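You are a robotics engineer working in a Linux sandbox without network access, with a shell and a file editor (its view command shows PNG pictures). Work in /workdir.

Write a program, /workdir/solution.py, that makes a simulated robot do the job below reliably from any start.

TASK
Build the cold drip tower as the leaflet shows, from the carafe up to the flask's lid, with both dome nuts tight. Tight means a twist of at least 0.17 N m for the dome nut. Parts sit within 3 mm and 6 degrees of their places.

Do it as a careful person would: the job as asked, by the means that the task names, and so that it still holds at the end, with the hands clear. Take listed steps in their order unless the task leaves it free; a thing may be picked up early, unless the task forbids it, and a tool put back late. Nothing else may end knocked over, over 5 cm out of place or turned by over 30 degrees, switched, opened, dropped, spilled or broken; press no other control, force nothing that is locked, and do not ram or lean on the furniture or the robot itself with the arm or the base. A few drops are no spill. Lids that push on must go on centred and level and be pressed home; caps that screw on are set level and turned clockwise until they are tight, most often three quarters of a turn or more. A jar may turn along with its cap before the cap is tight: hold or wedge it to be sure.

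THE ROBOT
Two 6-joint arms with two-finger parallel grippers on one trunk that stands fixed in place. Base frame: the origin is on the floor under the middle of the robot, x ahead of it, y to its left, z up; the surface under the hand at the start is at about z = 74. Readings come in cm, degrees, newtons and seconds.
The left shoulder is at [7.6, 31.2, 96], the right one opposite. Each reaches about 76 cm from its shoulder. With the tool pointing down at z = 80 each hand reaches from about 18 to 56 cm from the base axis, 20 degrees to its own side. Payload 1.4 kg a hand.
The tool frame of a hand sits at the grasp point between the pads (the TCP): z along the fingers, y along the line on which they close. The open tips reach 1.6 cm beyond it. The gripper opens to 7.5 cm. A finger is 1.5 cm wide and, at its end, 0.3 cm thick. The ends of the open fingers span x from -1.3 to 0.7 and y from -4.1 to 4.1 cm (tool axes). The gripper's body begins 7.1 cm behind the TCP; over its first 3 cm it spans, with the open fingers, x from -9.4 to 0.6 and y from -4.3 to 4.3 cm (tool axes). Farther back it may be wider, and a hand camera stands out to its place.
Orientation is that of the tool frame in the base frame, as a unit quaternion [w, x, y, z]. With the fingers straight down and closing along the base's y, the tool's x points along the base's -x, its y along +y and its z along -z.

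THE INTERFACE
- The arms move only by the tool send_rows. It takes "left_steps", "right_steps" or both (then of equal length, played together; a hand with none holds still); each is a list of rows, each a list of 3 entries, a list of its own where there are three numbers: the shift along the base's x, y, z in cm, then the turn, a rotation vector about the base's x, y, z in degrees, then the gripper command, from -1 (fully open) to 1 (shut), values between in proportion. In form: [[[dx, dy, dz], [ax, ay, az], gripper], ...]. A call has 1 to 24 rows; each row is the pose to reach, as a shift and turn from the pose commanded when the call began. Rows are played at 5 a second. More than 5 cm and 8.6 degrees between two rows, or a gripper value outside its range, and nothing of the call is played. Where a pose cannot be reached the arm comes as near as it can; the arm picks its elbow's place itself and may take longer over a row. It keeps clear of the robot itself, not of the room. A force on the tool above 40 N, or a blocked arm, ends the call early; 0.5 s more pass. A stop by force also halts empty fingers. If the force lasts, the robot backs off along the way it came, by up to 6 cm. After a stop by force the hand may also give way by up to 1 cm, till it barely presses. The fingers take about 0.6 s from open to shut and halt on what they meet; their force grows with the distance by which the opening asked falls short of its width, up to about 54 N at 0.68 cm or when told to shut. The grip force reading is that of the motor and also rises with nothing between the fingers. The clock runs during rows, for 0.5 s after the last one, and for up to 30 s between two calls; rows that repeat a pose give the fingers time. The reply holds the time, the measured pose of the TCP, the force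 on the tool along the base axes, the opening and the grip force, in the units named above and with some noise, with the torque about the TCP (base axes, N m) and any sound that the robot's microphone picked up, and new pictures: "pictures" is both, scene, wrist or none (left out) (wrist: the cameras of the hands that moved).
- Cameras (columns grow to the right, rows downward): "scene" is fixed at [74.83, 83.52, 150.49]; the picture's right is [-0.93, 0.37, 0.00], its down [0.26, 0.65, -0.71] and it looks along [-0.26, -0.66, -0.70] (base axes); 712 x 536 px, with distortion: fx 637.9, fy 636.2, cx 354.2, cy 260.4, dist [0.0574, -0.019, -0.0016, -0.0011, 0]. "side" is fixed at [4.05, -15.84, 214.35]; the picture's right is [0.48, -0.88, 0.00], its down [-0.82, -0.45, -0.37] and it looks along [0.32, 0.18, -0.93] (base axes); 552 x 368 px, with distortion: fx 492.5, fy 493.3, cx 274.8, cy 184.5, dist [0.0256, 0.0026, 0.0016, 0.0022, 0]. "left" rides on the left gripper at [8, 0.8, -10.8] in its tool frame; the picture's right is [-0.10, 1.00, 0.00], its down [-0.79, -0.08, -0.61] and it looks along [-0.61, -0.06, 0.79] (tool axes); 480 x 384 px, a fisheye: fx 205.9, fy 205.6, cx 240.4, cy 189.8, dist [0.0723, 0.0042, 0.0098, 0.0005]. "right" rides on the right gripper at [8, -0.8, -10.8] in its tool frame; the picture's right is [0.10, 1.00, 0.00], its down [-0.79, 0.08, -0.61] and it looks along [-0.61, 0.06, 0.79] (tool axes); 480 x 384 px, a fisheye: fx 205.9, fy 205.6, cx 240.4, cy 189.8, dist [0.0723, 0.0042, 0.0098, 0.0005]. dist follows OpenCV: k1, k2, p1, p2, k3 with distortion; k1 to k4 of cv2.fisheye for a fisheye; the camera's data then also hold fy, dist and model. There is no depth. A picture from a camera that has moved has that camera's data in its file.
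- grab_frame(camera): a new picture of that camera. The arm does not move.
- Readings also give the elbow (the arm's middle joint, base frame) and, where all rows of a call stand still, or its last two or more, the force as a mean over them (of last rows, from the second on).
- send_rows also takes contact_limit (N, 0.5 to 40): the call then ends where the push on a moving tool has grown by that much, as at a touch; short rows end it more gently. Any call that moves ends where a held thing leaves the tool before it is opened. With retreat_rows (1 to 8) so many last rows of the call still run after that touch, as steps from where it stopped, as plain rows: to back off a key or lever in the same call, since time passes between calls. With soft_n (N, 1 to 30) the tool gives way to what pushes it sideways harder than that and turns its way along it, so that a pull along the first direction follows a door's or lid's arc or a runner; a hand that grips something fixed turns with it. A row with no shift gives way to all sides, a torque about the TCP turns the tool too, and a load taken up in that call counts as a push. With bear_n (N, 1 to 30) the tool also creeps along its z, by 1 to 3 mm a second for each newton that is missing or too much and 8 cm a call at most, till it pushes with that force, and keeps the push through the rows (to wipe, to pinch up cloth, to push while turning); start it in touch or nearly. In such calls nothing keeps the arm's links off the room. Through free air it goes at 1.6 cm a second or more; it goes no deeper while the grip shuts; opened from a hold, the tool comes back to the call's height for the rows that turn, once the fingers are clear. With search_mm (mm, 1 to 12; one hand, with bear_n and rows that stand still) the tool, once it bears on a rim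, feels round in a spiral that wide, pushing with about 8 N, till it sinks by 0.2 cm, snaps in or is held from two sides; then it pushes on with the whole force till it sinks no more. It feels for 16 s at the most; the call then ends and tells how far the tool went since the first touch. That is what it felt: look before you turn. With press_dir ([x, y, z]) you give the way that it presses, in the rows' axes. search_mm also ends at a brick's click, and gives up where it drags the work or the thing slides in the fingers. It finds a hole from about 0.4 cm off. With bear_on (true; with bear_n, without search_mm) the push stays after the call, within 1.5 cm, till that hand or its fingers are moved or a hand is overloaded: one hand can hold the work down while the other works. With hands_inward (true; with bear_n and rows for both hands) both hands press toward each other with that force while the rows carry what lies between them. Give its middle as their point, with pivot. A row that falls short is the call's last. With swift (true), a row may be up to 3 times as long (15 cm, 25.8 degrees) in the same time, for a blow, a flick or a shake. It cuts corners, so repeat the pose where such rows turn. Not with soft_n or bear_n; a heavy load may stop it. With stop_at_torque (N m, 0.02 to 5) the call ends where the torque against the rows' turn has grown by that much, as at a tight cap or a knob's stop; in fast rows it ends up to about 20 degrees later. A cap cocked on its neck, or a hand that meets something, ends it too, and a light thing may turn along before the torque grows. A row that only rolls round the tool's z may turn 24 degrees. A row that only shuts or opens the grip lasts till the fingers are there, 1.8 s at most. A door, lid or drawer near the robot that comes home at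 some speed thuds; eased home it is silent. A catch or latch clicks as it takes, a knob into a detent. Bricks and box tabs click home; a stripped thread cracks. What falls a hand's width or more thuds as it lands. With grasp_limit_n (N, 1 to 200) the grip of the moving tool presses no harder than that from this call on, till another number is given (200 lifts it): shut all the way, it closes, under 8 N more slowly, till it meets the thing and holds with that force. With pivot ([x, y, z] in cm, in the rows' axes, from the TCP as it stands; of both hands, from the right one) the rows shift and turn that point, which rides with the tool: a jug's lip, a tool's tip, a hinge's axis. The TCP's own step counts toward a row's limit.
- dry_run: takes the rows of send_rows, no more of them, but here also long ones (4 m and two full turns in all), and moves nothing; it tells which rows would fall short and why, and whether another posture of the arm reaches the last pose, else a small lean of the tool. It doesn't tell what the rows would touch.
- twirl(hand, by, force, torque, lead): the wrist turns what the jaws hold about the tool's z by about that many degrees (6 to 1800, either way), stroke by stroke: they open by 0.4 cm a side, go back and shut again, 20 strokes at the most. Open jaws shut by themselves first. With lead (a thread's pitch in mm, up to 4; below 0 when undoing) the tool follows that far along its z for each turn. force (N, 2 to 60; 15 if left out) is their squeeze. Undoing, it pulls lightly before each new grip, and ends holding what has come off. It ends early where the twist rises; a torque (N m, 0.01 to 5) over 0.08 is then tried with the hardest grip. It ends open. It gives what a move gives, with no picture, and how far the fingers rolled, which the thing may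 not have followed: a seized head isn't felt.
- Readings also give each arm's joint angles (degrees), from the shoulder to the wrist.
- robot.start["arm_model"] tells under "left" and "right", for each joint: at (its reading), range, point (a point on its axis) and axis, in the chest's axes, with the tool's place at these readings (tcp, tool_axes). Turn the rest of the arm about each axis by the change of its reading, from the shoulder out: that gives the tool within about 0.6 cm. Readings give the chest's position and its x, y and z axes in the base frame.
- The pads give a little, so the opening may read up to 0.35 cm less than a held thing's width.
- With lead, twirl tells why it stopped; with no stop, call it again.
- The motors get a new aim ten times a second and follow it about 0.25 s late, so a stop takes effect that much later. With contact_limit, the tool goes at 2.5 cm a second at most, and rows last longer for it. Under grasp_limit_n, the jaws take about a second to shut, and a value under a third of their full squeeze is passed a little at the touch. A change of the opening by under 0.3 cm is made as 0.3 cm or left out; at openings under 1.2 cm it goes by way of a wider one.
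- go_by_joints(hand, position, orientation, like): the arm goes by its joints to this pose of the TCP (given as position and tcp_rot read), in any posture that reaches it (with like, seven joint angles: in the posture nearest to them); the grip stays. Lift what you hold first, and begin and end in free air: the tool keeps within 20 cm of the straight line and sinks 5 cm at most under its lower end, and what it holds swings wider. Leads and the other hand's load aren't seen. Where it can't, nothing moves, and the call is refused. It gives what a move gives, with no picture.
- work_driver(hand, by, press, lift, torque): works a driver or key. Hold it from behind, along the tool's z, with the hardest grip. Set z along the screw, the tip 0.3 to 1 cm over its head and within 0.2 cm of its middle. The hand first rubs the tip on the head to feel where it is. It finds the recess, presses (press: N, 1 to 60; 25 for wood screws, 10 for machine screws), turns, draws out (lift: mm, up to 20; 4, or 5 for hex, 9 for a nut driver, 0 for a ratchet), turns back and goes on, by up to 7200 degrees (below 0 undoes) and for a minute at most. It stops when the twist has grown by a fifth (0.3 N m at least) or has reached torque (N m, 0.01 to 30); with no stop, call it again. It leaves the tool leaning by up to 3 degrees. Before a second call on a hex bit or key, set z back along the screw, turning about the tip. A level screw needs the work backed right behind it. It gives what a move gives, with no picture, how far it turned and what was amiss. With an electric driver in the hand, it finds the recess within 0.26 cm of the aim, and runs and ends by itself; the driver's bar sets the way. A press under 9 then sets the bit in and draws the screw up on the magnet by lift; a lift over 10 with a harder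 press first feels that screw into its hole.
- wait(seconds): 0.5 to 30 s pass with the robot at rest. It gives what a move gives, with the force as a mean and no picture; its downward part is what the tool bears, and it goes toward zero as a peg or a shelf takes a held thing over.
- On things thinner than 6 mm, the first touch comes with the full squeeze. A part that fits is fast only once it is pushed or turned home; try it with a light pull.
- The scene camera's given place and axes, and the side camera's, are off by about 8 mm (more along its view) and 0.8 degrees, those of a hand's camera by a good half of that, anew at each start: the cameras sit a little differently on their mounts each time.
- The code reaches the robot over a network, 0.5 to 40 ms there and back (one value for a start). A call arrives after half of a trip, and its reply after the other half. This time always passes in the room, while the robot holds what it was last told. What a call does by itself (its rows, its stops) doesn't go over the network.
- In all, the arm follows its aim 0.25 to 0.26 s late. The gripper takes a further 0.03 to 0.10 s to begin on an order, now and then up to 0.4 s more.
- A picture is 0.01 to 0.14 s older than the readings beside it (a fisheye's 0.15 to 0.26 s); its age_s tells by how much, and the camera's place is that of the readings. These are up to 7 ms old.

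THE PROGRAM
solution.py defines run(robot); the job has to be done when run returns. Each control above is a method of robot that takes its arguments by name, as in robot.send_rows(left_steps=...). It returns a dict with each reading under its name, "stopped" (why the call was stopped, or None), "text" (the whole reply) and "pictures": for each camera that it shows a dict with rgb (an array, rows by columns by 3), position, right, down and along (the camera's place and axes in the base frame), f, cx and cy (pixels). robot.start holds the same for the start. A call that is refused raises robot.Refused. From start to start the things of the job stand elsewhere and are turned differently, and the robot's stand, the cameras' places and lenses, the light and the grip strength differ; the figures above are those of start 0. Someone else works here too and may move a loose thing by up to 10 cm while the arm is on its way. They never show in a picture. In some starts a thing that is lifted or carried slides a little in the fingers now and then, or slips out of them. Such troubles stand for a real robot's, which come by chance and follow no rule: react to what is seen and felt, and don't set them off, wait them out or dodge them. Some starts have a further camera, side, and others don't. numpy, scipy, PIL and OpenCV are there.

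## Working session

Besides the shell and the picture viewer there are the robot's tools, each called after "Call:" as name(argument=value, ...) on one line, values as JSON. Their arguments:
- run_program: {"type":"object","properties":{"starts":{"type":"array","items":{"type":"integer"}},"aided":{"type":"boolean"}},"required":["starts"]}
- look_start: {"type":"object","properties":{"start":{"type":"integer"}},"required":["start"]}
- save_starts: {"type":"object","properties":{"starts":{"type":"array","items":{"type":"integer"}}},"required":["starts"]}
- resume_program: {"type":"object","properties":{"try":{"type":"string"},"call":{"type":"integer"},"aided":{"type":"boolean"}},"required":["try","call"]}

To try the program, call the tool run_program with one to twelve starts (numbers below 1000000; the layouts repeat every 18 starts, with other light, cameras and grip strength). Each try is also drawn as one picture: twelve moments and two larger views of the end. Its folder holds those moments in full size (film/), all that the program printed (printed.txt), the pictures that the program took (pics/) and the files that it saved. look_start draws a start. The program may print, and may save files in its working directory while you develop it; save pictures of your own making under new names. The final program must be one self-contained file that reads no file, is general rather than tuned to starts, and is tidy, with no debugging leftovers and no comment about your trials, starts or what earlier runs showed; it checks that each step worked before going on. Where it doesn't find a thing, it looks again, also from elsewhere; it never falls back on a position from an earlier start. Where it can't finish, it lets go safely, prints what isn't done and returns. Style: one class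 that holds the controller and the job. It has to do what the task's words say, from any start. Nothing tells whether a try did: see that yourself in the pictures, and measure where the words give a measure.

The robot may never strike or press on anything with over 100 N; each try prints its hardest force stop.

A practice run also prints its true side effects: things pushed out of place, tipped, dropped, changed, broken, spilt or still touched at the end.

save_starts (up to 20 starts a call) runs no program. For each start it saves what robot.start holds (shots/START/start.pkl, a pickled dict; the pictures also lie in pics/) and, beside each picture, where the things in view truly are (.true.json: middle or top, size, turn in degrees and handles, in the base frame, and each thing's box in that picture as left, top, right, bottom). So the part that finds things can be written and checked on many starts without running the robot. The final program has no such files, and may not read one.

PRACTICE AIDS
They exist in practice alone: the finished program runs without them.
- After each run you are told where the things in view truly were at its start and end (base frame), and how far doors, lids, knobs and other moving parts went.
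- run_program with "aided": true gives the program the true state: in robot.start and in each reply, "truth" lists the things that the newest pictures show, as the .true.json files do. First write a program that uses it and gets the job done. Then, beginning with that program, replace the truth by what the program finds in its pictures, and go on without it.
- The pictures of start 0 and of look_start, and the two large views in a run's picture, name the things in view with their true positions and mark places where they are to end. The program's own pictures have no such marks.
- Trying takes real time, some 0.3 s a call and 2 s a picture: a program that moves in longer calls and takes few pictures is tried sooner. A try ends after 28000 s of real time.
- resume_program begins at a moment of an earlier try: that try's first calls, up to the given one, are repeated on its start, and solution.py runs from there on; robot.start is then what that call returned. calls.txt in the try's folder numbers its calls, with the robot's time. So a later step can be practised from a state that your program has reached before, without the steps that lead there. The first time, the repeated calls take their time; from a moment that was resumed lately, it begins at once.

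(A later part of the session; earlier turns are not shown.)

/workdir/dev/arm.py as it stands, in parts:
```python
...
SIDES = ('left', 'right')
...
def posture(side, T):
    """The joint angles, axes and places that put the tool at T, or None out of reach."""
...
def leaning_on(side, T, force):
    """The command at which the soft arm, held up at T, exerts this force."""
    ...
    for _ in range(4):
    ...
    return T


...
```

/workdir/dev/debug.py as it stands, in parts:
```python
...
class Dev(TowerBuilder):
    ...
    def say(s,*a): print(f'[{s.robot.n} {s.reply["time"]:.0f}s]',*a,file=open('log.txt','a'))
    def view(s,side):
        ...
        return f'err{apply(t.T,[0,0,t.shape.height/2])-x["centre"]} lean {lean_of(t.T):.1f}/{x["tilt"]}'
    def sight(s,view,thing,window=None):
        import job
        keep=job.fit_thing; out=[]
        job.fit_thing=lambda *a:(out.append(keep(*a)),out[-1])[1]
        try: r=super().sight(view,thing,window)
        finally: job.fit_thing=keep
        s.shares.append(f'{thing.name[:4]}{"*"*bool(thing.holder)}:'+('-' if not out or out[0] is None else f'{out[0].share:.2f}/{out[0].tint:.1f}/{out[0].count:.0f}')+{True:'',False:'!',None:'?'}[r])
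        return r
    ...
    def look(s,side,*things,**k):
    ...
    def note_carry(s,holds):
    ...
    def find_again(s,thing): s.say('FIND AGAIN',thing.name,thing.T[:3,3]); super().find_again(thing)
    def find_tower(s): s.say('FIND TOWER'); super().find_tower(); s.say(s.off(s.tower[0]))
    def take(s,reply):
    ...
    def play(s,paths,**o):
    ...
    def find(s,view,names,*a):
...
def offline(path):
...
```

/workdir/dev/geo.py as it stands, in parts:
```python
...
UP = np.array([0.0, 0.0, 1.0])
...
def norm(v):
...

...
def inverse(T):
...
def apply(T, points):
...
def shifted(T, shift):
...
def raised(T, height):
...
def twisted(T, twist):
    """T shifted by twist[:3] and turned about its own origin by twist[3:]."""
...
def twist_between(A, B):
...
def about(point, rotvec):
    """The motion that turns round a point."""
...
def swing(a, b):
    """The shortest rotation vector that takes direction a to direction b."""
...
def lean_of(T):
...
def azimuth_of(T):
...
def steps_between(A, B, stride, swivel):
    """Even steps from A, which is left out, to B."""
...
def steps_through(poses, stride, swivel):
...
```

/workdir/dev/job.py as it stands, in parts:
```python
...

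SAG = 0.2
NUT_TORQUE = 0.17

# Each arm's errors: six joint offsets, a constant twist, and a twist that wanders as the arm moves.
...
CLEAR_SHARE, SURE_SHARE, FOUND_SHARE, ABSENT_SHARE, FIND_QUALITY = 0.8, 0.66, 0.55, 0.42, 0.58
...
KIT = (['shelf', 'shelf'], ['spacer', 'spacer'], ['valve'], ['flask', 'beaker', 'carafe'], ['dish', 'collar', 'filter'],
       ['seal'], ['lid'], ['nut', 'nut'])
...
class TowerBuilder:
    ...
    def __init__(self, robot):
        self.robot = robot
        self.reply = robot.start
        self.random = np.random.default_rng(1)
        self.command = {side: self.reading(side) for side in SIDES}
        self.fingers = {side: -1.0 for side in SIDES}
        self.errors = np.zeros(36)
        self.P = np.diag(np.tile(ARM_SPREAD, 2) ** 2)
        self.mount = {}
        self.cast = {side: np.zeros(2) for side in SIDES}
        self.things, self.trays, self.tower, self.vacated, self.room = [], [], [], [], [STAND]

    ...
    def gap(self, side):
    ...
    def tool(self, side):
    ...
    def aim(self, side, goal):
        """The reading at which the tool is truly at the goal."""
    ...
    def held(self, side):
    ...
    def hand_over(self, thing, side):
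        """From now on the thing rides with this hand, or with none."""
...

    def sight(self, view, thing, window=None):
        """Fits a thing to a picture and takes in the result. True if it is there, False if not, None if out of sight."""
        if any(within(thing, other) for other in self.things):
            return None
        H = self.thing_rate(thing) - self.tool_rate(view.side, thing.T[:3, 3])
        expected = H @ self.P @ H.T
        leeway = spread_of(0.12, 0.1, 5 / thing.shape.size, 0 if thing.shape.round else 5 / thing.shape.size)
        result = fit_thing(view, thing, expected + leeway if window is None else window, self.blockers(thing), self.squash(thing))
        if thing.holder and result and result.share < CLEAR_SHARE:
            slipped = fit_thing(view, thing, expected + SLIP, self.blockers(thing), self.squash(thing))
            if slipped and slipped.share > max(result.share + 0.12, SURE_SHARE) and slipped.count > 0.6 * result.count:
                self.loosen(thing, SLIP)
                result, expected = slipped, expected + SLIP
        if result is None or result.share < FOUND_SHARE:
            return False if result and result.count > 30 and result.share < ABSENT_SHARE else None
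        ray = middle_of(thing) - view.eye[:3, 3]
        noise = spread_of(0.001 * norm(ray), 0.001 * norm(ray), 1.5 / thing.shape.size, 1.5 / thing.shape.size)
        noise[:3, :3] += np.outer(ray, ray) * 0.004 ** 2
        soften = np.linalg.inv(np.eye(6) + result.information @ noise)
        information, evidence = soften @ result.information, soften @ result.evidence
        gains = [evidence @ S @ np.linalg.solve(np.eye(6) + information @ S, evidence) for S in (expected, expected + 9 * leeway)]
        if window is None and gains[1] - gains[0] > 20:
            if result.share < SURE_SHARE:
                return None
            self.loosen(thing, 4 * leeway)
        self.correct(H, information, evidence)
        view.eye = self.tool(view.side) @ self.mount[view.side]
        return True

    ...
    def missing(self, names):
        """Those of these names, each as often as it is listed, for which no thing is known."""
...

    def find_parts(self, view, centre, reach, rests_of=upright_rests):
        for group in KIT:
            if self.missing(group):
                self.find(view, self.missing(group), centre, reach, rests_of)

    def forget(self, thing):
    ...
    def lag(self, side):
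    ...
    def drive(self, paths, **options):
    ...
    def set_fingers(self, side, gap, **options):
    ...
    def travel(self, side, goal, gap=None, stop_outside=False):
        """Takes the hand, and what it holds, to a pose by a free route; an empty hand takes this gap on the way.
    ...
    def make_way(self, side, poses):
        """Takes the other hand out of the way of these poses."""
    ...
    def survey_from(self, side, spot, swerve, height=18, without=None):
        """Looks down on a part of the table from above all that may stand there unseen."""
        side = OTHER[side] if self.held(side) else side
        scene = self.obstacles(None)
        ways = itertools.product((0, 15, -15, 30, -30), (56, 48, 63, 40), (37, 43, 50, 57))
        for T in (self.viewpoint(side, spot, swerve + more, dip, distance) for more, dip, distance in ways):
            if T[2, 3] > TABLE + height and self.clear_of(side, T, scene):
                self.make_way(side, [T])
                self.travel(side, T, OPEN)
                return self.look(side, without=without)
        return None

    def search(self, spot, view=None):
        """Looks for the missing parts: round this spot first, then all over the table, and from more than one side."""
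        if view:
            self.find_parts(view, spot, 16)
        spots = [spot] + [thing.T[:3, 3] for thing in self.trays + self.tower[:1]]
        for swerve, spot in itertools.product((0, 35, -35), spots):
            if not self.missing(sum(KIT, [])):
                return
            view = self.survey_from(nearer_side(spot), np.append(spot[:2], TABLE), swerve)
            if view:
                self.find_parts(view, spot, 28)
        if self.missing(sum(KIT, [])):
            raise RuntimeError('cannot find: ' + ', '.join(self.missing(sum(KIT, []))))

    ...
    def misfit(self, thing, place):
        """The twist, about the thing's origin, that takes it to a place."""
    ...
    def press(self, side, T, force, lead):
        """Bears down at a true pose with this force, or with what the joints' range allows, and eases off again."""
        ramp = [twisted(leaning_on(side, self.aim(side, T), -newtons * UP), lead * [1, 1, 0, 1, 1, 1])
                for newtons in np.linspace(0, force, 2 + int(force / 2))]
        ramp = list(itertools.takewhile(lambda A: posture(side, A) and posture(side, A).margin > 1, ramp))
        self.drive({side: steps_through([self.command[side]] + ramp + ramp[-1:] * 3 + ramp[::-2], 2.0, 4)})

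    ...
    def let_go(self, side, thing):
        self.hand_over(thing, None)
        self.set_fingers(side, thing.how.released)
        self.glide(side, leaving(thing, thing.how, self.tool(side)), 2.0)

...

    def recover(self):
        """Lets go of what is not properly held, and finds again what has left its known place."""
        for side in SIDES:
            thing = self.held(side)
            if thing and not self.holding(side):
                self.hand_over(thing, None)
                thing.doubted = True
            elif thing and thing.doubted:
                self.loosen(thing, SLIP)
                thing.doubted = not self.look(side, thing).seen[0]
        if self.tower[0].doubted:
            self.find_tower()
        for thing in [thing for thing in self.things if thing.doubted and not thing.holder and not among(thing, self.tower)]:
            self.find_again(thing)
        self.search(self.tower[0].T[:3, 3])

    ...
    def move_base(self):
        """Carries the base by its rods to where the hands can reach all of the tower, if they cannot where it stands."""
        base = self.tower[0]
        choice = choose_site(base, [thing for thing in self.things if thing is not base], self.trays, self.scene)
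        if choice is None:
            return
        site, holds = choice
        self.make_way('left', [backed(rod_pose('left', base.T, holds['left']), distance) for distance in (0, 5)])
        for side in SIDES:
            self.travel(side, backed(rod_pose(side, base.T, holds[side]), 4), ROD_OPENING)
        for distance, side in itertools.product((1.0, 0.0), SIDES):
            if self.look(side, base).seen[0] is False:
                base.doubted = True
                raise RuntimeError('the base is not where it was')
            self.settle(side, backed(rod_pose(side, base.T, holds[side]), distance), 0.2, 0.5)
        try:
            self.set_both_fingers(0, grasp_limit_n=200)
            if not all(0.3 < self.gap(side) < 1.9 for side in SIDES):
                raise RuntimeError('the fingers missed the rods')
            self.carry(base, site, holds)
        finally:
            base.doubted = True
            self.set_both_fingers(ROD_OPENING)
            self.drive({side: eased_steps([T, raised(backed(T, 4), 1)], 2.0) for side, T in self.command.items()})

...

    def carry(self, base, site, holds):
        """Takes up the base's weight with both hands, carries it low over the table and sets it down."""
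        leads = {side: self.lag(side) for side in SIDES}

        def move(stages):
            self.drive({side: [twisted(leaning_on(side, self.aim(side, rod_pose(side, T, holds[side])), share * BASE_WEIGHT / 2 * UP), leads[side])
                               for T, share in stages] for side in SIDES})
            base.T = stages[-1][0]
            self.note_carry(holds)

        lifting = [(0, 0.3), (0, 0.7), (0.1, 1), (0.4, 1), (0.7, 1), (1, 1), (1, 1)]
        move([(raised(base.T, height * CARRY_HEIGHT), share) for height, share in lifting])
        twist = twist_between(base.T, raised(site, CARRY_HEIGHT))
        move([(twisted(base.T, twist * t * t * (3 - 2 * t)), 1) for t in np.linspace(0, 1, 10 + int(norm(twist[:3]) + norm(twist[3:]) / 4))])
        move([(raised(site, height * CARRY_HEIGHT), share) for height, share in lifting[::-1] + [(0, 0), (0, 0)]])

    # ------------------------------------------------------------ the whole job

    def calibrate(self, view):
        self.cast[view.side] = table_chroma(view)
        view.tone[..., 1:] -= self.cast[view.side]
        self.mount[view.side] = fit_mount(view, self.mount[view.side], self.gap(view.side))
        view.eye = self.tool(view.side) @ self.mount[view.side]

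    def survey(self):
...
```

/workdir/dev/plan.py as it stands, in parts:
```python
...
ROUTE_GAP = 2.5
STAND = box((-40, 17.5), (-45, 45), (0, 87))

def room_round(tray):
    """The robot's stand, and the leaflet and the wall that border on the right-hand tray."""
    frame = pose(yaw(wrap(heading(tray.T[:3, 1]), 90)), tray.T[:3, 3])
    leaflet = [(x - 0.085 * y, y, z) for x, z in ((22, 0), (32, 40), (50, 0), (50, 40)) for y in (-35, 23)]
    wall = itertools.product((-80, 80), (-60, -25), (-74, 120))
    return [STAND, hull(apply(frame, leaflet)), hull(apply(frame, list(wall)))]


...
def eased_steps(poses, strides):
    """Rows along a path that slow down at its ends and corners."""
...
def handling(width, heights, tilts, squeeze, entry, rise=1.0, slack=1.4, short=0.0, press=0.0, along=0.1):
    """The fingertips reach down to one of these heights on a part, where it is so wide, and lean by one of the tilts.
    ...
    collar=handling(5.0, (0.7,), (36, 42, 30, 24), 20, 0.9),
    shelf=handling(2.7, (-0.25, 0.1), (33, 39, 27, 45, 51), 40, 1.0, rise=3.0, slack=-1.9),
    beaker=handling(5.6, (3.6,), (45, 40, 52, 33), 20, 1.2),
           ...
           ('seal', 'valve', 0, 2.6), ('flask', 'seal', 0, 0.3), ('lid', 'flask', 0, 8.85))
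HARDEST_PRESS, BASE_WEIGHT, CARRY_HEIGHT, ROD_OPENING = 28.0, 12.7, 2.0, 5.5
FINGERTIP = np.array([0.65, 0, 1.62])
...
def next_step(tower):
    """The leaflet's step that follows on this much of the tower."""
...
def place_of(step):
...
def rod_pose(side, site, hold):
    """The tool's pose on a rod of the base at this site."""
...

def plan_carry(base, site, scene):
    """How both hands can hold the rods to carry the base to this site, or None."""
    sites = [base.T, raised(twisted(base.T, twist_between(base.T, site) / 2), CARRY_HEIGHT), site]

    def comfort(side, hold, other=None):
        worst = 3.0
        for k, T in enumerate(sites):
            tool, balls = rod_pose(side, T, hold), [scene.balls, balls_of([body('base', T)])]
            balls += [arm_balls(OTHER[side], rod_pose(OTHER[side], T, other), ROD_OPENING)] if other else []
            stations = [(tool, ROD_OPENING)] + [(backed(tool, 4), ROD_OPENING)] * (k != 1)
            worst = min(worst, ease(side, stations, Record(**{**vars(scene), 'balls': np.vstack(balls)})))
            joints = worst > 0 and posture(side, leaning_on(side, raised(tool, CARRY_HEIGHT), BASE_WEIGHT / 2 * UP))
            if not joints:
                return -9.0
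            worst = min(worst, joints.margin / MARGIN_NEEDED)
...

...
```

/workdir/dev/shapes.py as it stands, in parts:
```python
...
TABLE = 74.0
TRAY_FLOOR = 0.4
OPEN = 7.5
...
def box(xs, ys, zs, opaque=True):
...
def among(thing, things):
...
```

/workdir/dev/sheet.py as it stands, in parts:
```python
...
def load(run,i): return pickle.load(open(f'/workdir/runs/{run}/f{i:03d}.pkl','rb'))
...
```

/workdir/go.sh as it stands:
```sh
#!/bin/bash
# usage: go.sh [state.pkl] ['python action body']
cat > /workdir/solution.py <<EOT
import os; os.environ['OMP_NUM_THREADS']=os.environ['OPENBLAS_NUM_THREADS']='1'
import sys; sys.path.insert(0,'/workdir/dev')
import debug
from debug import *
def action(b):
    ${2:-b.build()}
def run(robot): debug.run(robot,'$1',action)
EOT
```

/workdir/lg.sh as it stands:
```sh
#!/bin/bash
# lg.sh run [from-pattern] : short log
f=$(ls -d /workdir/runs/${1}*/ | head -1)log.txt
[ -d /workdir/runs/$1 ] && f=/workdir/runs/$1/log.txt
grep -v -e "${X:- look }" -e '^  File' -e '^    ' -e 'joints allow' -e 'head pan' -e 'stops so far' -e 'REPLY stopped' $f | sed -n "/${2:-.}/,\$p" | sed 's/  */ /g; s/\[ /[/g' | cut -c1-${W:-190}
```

View /workdir/v/s.png

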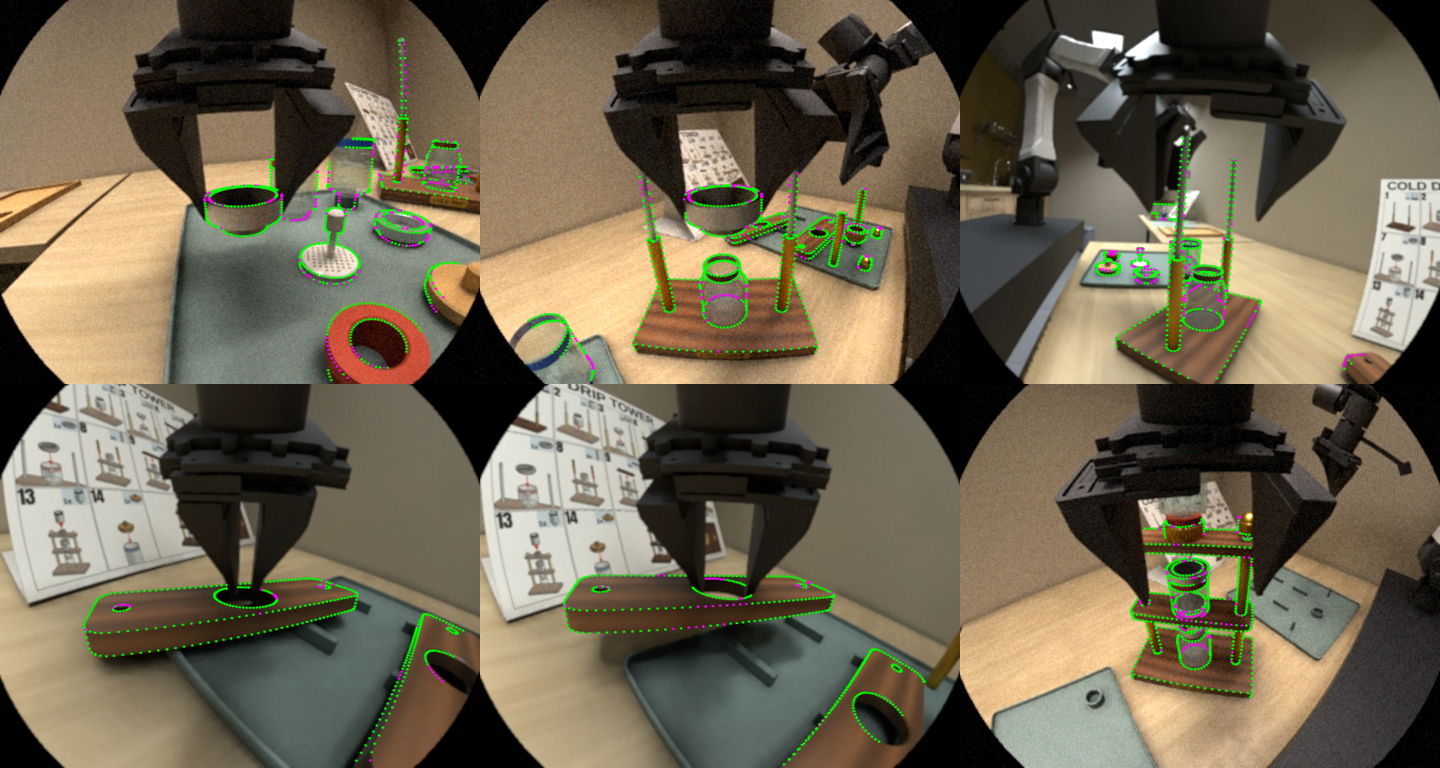

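```bash
cd /workdir/dev && python3 - <<'E'
from debug import *
b=offline('/workdir/runs/039_start2/state_t6.pkl')
for h in SIDES:
    T=b.tool(h); print(h,T[:3,3],azimuth_of(T),180-lean_of(T),b.reply[h+'_joint angles'],b.reply[h+'_elbow'], apply(T,b.mount[h][:3,3]), posture(h,T).places[4])
b=offline('/workdir/runs/039_start2/state_t5.pkl')
for h in SIDES:
    T=b.tool(h); print(h,T[:3,3],azimuth_of(T),180-lean_of(T),b.gap(h), b.reply[h+'_contact_force'],b.reply[h+'_gripper_force'])
b=offline('/workdir/runs/039_start1/state_t1.pkl')
for h in SIDES:
    T=b.tool(h); print(h,T[:3,3],azimuth_of(T),180-lean_of(T),b.gap(h), b.reply[h+'_contact_force'],b.reply[h+'_gripper_force'], b.held(h) and b.held(h).width)
E
ls ../shots/2/pics; python3 -c "
import pickle; s=pickle.load(open('/workdir/shots/2/start.pkl','rb')); print(s['text'][:1500])"
```

```text
left [15.38 27.48 98.41] -8.595184328300462 22.341665191726747 [19.8, -53.2, 0.0, 132.8, 76.3, 93.8, 7.7] [-12.02, 36.51, 111.81] [  4.46  30.2  105.06] [ 13.16  27.92 115.48]
right [ 31.93 -27.94 104.22] -9.75704137485701 25.080211382741936 [6.9, -15.0, 0.0, 104.5, 65.4, 96.0, 13.0] [1.21, -30.6, 121.5] [ 20.1  -26.41 110.59] [ 28.91 -27.41 121.16]
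left [ 31.56  22.94 121.14] -24.283429861517448 54.36547814024148 7.13 [0.8, -0.5, 0.2] 0.1
right [24.48 26.6  86.31] 92.77491288095075 48.30330513190452 0.0 [1.0, 1.0, -0.4] 33.9
left [52.58 45.84 83.  ] -15.299535887708942 44.577449553122136 4.78 [1.6, 0.6, 0.1] 0.0 5.66
right [ 35.76 -24.94  97.8 ] 8.334866020130079 21.544006867891397 7.49 [1.3, 0.4, 0.7] 0.1 None
000_left.json
000_left.png
000_left.true.json
000_right.json
000_right.png
000_right.true.json
000_scene.json
000_scene.png
000_scene.true.json
000_side.json
000_side.png
000_side.true.json
time: 0.0
left_position: [30.41, 13.69, 97.26]
left_tcp_rot: [0.0, 0.001, 1.0, -0.003]
left_contact_force: [-0.2, 0.4, -0.5]
left_torque: [0.0, -0.01, -0.03]
left_finger_gap: 7.51
left_gripper_force: 0.0
left_joint angles: [29.4, 12.7, 0.0, 92.2, 74.9, 89.6, 29.2]
left_elbow: [12.8, 26.2, 121.8]
right_position: [33.81, -20.29, 97.25]
right_tcp_rot: [0.0, 0.0, 1.0, 0.003]
right_contact_force: [0.1, 0.6, -0.5]
right_torque: [0.0, 0.02, -0.03]
right_finger_gap: 7.51
right_gripper_force: 0.1
right_joint angles: [16.6, 14.0, 0.0, 90.6, 75.3, 89.7, 16.6]
right_elbow: [14.0, -27.6, 121.62]
chest position: [0.02, -0.01, 95.99]
chest axes: [[1.0, 0.0, 0.0], [0.0, 1.0, 0.0], [0.0, 0.0, 1.0]]
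head pan, tilt: [7.5, 60.5]
```

View /workdir/runs/039_start2/film.png

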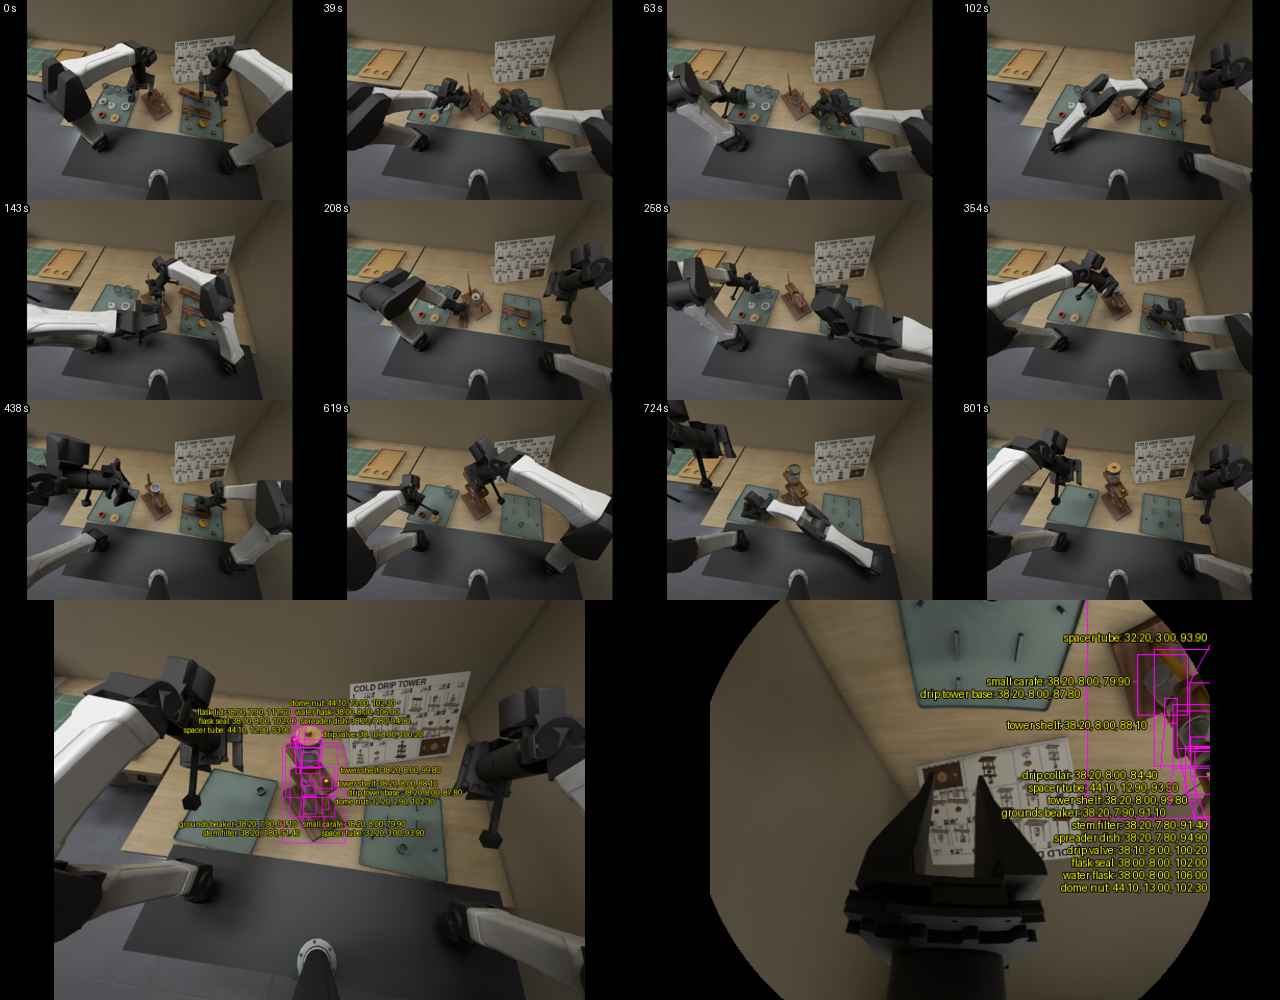

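```bash
cd /workdir/dev && cat > depth.py <<'E'
from show import *
from plan import FINGERTIP
import os
for run in sys.argv[1:]:
  for d in sorted(glob.glob(f'/workdir/runs/{run}*')):
    last=None
    for p in sorted(glob.glob(d+'/f???.pkl')):
        f=pickle.load(open(p,'rb'))
        for n,T,h in f['things']:
            if n=='shelf' and h:
                G=inverse(T)@f['tools'][h]; tips=apply(G,[[.65,0,1.62],[-.4,0,1.62]]); gap=f['read'][h+'_finger_gap']
                key=(h,round(gap,1))
                if key!=last: print(os.path.basename(d),p[-8:-4],h,'gap',gap,'F',f['read'][h+'_gripper_force'],'tips z',tips[:,2].round(2),'r',np.hypot(*tips[0,:2]).round(2),'rel tilt %.0f'%(180-lean_of(G)),'az %.0f'%azimuth_of(G))
                last=key
E
python3 depth.py 039_start2 025 02[0-2]; X=xxx W=200 ../lg.sh 039_start2 'pick shelf' | head -5; sed -n 127,137p ../runs/039_start2/calls.txt
```

```text
039_start2 f063 right gap 2.99 F 0.1 tips z [0.2  0.84] r 0.18 rel tilt 38 az -118
039_start2 f068 left gap 2.68 F 0.0 tips z [-0.27  0.21] r 0.15 rel tilt 27 az -97
039_start2 f198 right gap 2.59 F 0.0 tips z [-0.31  0.27] r 0.08 rel tilt 34 az 7
039_start2 f199 right gap 2.66 F 0.1 tips z [-0.34  0.23] r 0.1 rel tilt 33 az 7
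025_start4 f167 right gap 3.22 F 0.1 tips z [0.58 1.4 ] r 0.34 rel tilt 52 az -89
[122 151s] pick shelf right az -51 tilt 33 worst 1.5 [48.92 -17.63 75.26]
[126 163s] f61 look r shel:0.54/0.9/131? shel:0.90/0.9/264 err[-0.04 -0.37 -0.24] lean 9.6/9
[129 165s] f62 look r shel:0.86/0.7/138 shel:0.90/0.9/260 err[-0.03 -0.31 -0.25] lean 9.6/9
[136 176s] f63 look r shel:1.00/0.9/146 spac:-? shel*:0.85/0.9/241 err[-0.06 -0.18 -0.04] lean 7.4/7
[136 176s] gap 2.99 grip moved [0.09 0.19 0.48 -1.82 -1.29 3.79]
127 163.6 s send_rows
128 164.7 s send_rows
129 164.7 s grab_frame
130 165.9 s send_rows
131 166.8 s send_rows
132 167.7 s send_rows
133 173.2 s send_rows
134 174.2 s send_rows
135 176.1 s send_rows
136 176.1 s grab_frame
137 178.2 s send_rows
```

```bash
cd /workdir/dev && cp job.py job_v4.py && cp plan.py plan_v4.py && python3 - <<'E'
import re
def sub(s,a,b,n=1):
    assert s.count(a)>=1,a
    return s.replace(a,b) if n==0 else s.replace(a,b,n)
s=open('job.py').read()
# slide the base
i=s.index('    def carry(self, base, site, holds):'); j=s.index('    # ------------------------------------------------------------ the whole job')
s=s[:i]+'''    def slide(self, base, site, holds):
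        """Takes much of the base's weight with both hands, slides it to the site, and lets it down without strain."""
        leads = {side: self.lag(side) for side in SIDES}

        def move(stages):
            self.drive({side: [twisted(leaning_on(side, self.aim(side, rod_pose(side, T, holds[side])), lift * UP), leads[side])
                               for T, lift in stages + stages[-1:]] for side in SIDES})
            rods = [np.array([T[:3, 3] * [1, 1, 0] for T in poses])
                    for poses in zip(*((rod_pose(side, base.T, holds[side]), self.tool(side)) for side in SIDES))]
            (middle, span), (new_middle, new_span) = ((pair.mean(0), pair[0] - pair[1]) for pair in rods)
            base.T = shifted(about(middle, swing(span, new_span)) @ base.T, new_middle - middle)
            self.note_carry(holds)

        move([(base.T, share * BASE_LIFT) for share in (0.25, 0.5, 0.75, 1)])
        move([(T, BASE_LIFT) for T in eased_steps([base.T, twisted(base.T, twist_between(base.T, site) / 2), site], 1.0, 3.5)])
        move([(T, BASE_LIFT) for T in steps_between(site, twisted(site, np.clip(twist_between(base.T, site), -SLIDE_LEAD, SLIDE_LEAD)), 0.5, 2)])
        move([(base.T, share * BASE_LIFT) for share in (1, 0.7, 0.4, 0)])

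'''+s[j:]
s=sub(s,'self.carry(base, site, holds)','self.slide(base, site, holds)')
s=sub(s,'"""Carries the base by its rods','"""Slides the base by its rods')
s=sub(s,'eased_steps([base.T, twisted(base.T, twist_between(base.T, site) / 2), site], 1.0, 3.5)','steps_between(base.T, site, 0.6, 2.5)')
s=sub(s,'SAG = 0.2\n','SAG = 0.2\nSLIDE_LEAD = np.array([2, 2, 0, 0, 0, 9])\n')
# slips only by own camera
s=sub(s,'if thing.holder and result and result.share < CLEAR_SHARE:','if thing.holder == view.side and result and result.share < CLEAR_SHARE:')
# press
s=sub(s,"self.drive({side: steps_through([self.command[side]] + ramp","self.play({side: steps_through([self.command[side]] + ramp")
# survey_from tolerant
s=sub(s,'''                self.make_way(side, [T])
                self.travel(side, T, OPEN)
                return self.look(side, without=without)''','''                self.make_way(side, [T])
                self.travel(side, T, OPEN)
                return self.look(side, without=without)''')
s=sub(s,'''        if view:
            self.find_parts(view, spot, 16)
''','''        if view:
            self.take_stock(view, spot, 16)
''')
s=sub(s,'''                self.find_parts(view, spot, 28)
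''','''                self.take_stock(view, spot, 28)
''')
s=sub(s,'''    def find_parts(self, view, centre, reach, rests_of=upright_rests):
        for group in KIT:
            if self.missing(group):
                self.find(view, self.missing(group), centre, reach, rests_of)
''','''    def take_stock(self, view, centre, reach):
        """Forgets the loose parts that a picture shows to have left their places, and searches it for all that are missing."""
        for thing in [thing for thing in self.things if not thing.holder and not among(thing, self.tower)]:
            if norm(thing.T[:2, 3] - centre[:2]) < reach and self.sight(view, thing, absent=FOUND_SHARE) is False:
                self.forget(thing)
        for group in KIT:
            if self.missing(group):
                self.find(view, self.missing(group), centre, reach)
''')
s=sub(s,'def sight(self, view, thing, window=None):','def sight(self, view, thing, window=None, absent=ABSENT_SHARE):')
s=sub(s,'result.share < ABSENT_SHARE else None','result.share < absent else None')
s=sub(s,'''                self.hand_over(thing, None)
                thing.doubted = True
            elif''','''                self.lose(side, thing)
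            elif''')
s=sub(s,'''    def recover(self):''','''    def lose(self, side, thing):
        """Frees a thing that has slid or fallen out of the fingers, and expects it right below them."""
        self.hand_over(thing, None)
        self.set_fingers(side, thing.how.opened)
        step = next_step(self.tower)
        floor = place_of(step)[2, 3] if norm(self.misfit(thing, place_of(step))[:2]) < 1.5 else TABLE + TRAY_FLOOR
        thing.T[2, 3], thing.doubted = min(floor, thing.T[2, 3]), True

    def recover(self):''')
open('job.py','w').write(s)
s=open('plan.py').read()
s=sub(s,'HARDEST_PRESS, BASE_WEIGHT, CARRY_HEIGHT, ROD_OPENING = 28.0, 12.7, 2.0, 5.5','HARDEST_PRESS, BASE_LIFT, ROD_OPENING = 28.0, 5.3, 5.5')
s=sub(s,'raised(twisted(base.T, twist_between(base.T, site) / 2), CARRY_HEIGHT)','twisted(base.T, twist_between(base.T, site) / 2)')
s=sub(s,'leaning_on(side, raised(tool, CARRY_HEIGHT), BASE_WEIGHT / 2 * UP)','leaning_on(side, raised(tool, 1), BASE_LIFT * UP)')
s=sub(s,'to carry the base to this site','to slide the base to this site').replace('plan_carry','plan_slide')
s=sub(s,'STAND = box((-40, 17.5), (-45, 45), (0, 87))','ROBOT = [box((-40, 17.5), (-45, 45), (0, 87))] + [box((-6, 11), (y - 6, y + 6), (0, 104)) for y in (-30, 30)]')
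s=sub(s,'return [STAND, hull','return ROBOT + [hull')
s=sub(s,'"""The robot\'s stand, and the leaflet','"""The robot\'s stand and shoulders, and the leaflet')
s=sub(s,"shelf=handling(2.7, (-0.25, 0.1),","shelf=handling(2.7, (-0.5, -0.2, 0.1),")
open('plan.py','w').write(s)
s=open('job.py').read(); s=sub(s,'[], [], [], [], [STAND]','[], [], [], [], ROBOT'); open('job.py','w').write(s)
s=open('debug.py').read()
s=sub(s,'def sight(s,view,thing,window=None):','def sight(s,view,thing,window=None,**k):'); s=sub(s,'r=super().sight(view,thing,window)','r=super().sight(view,thing,window,**k)')
s=sub(s,"    def find_tower(s):","    def lose(s,side,thing): s.say('LOST',thing.name,thing.T[:3,3],'gap',s.gap(side)); super().lose(side,thing)\n    def find_tower(s):")
open('debug.py','w').write(s)
E
cd /workdir && ./go.sh '' 'b.skip_nuts=True; b.build()' && cd dev && time python3 site3.py 3 11 2 | cut -c1-330
```

```text
 3 -9.0 [62.8  3.7] 0 ->  1.2 [45.5  0. ] -90 [-1, 17, 80, -20] [1, 22, 80, 20] 6s
    ca l45:1.2 co l36:1.9 sh r33:2.1 be l45:1.7 fi l26:1.6 di l36:1.4 sp r45:1.2 sp r52:1.2 sh r33:2.1 nu r36:2.3 nu l36:2.3 va r40:2.4 se l38:3.0 fl l48:3.0 li l49:2.5 11s
11 -9.0 [49.3  2. ] 13 ->  1.2 [44.   4.5] 90 [1, 22, 64, 0] [-1, 17, 80, 20] 11s
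    ca l45:1.2 co l36:1.9 sh r33:2.2 be l45:1.7 fi l20:2.1 di l36:1.6 sp r52:1.2 sp r45:1.2 sh r33:1.9 nu l36:2.3 nu r36:2.3 va r40:2.3 se l38:3.0 fl l48:3.0 li l44:3.0 17s
 2  1.1 [38.2  8. ] -140 6s
    ca l45:1.2 co l36:2.1 sh r39:1.4 be l45:1.9 fi l20:2.3 di l36:1.8 sp r45:1.2 sp r52:1.2 sh r33:2.2 nu r30:1.1 nu l36:0.6 [RELAY r180:1.0 [ 29.6 -13.9  74.4]] va r40:2.1 se l38:1.2 fl l48:3.0 li r49:2.0 15s
real	0m26.251s
user	0m43.080s
sys	0m0.098s
```

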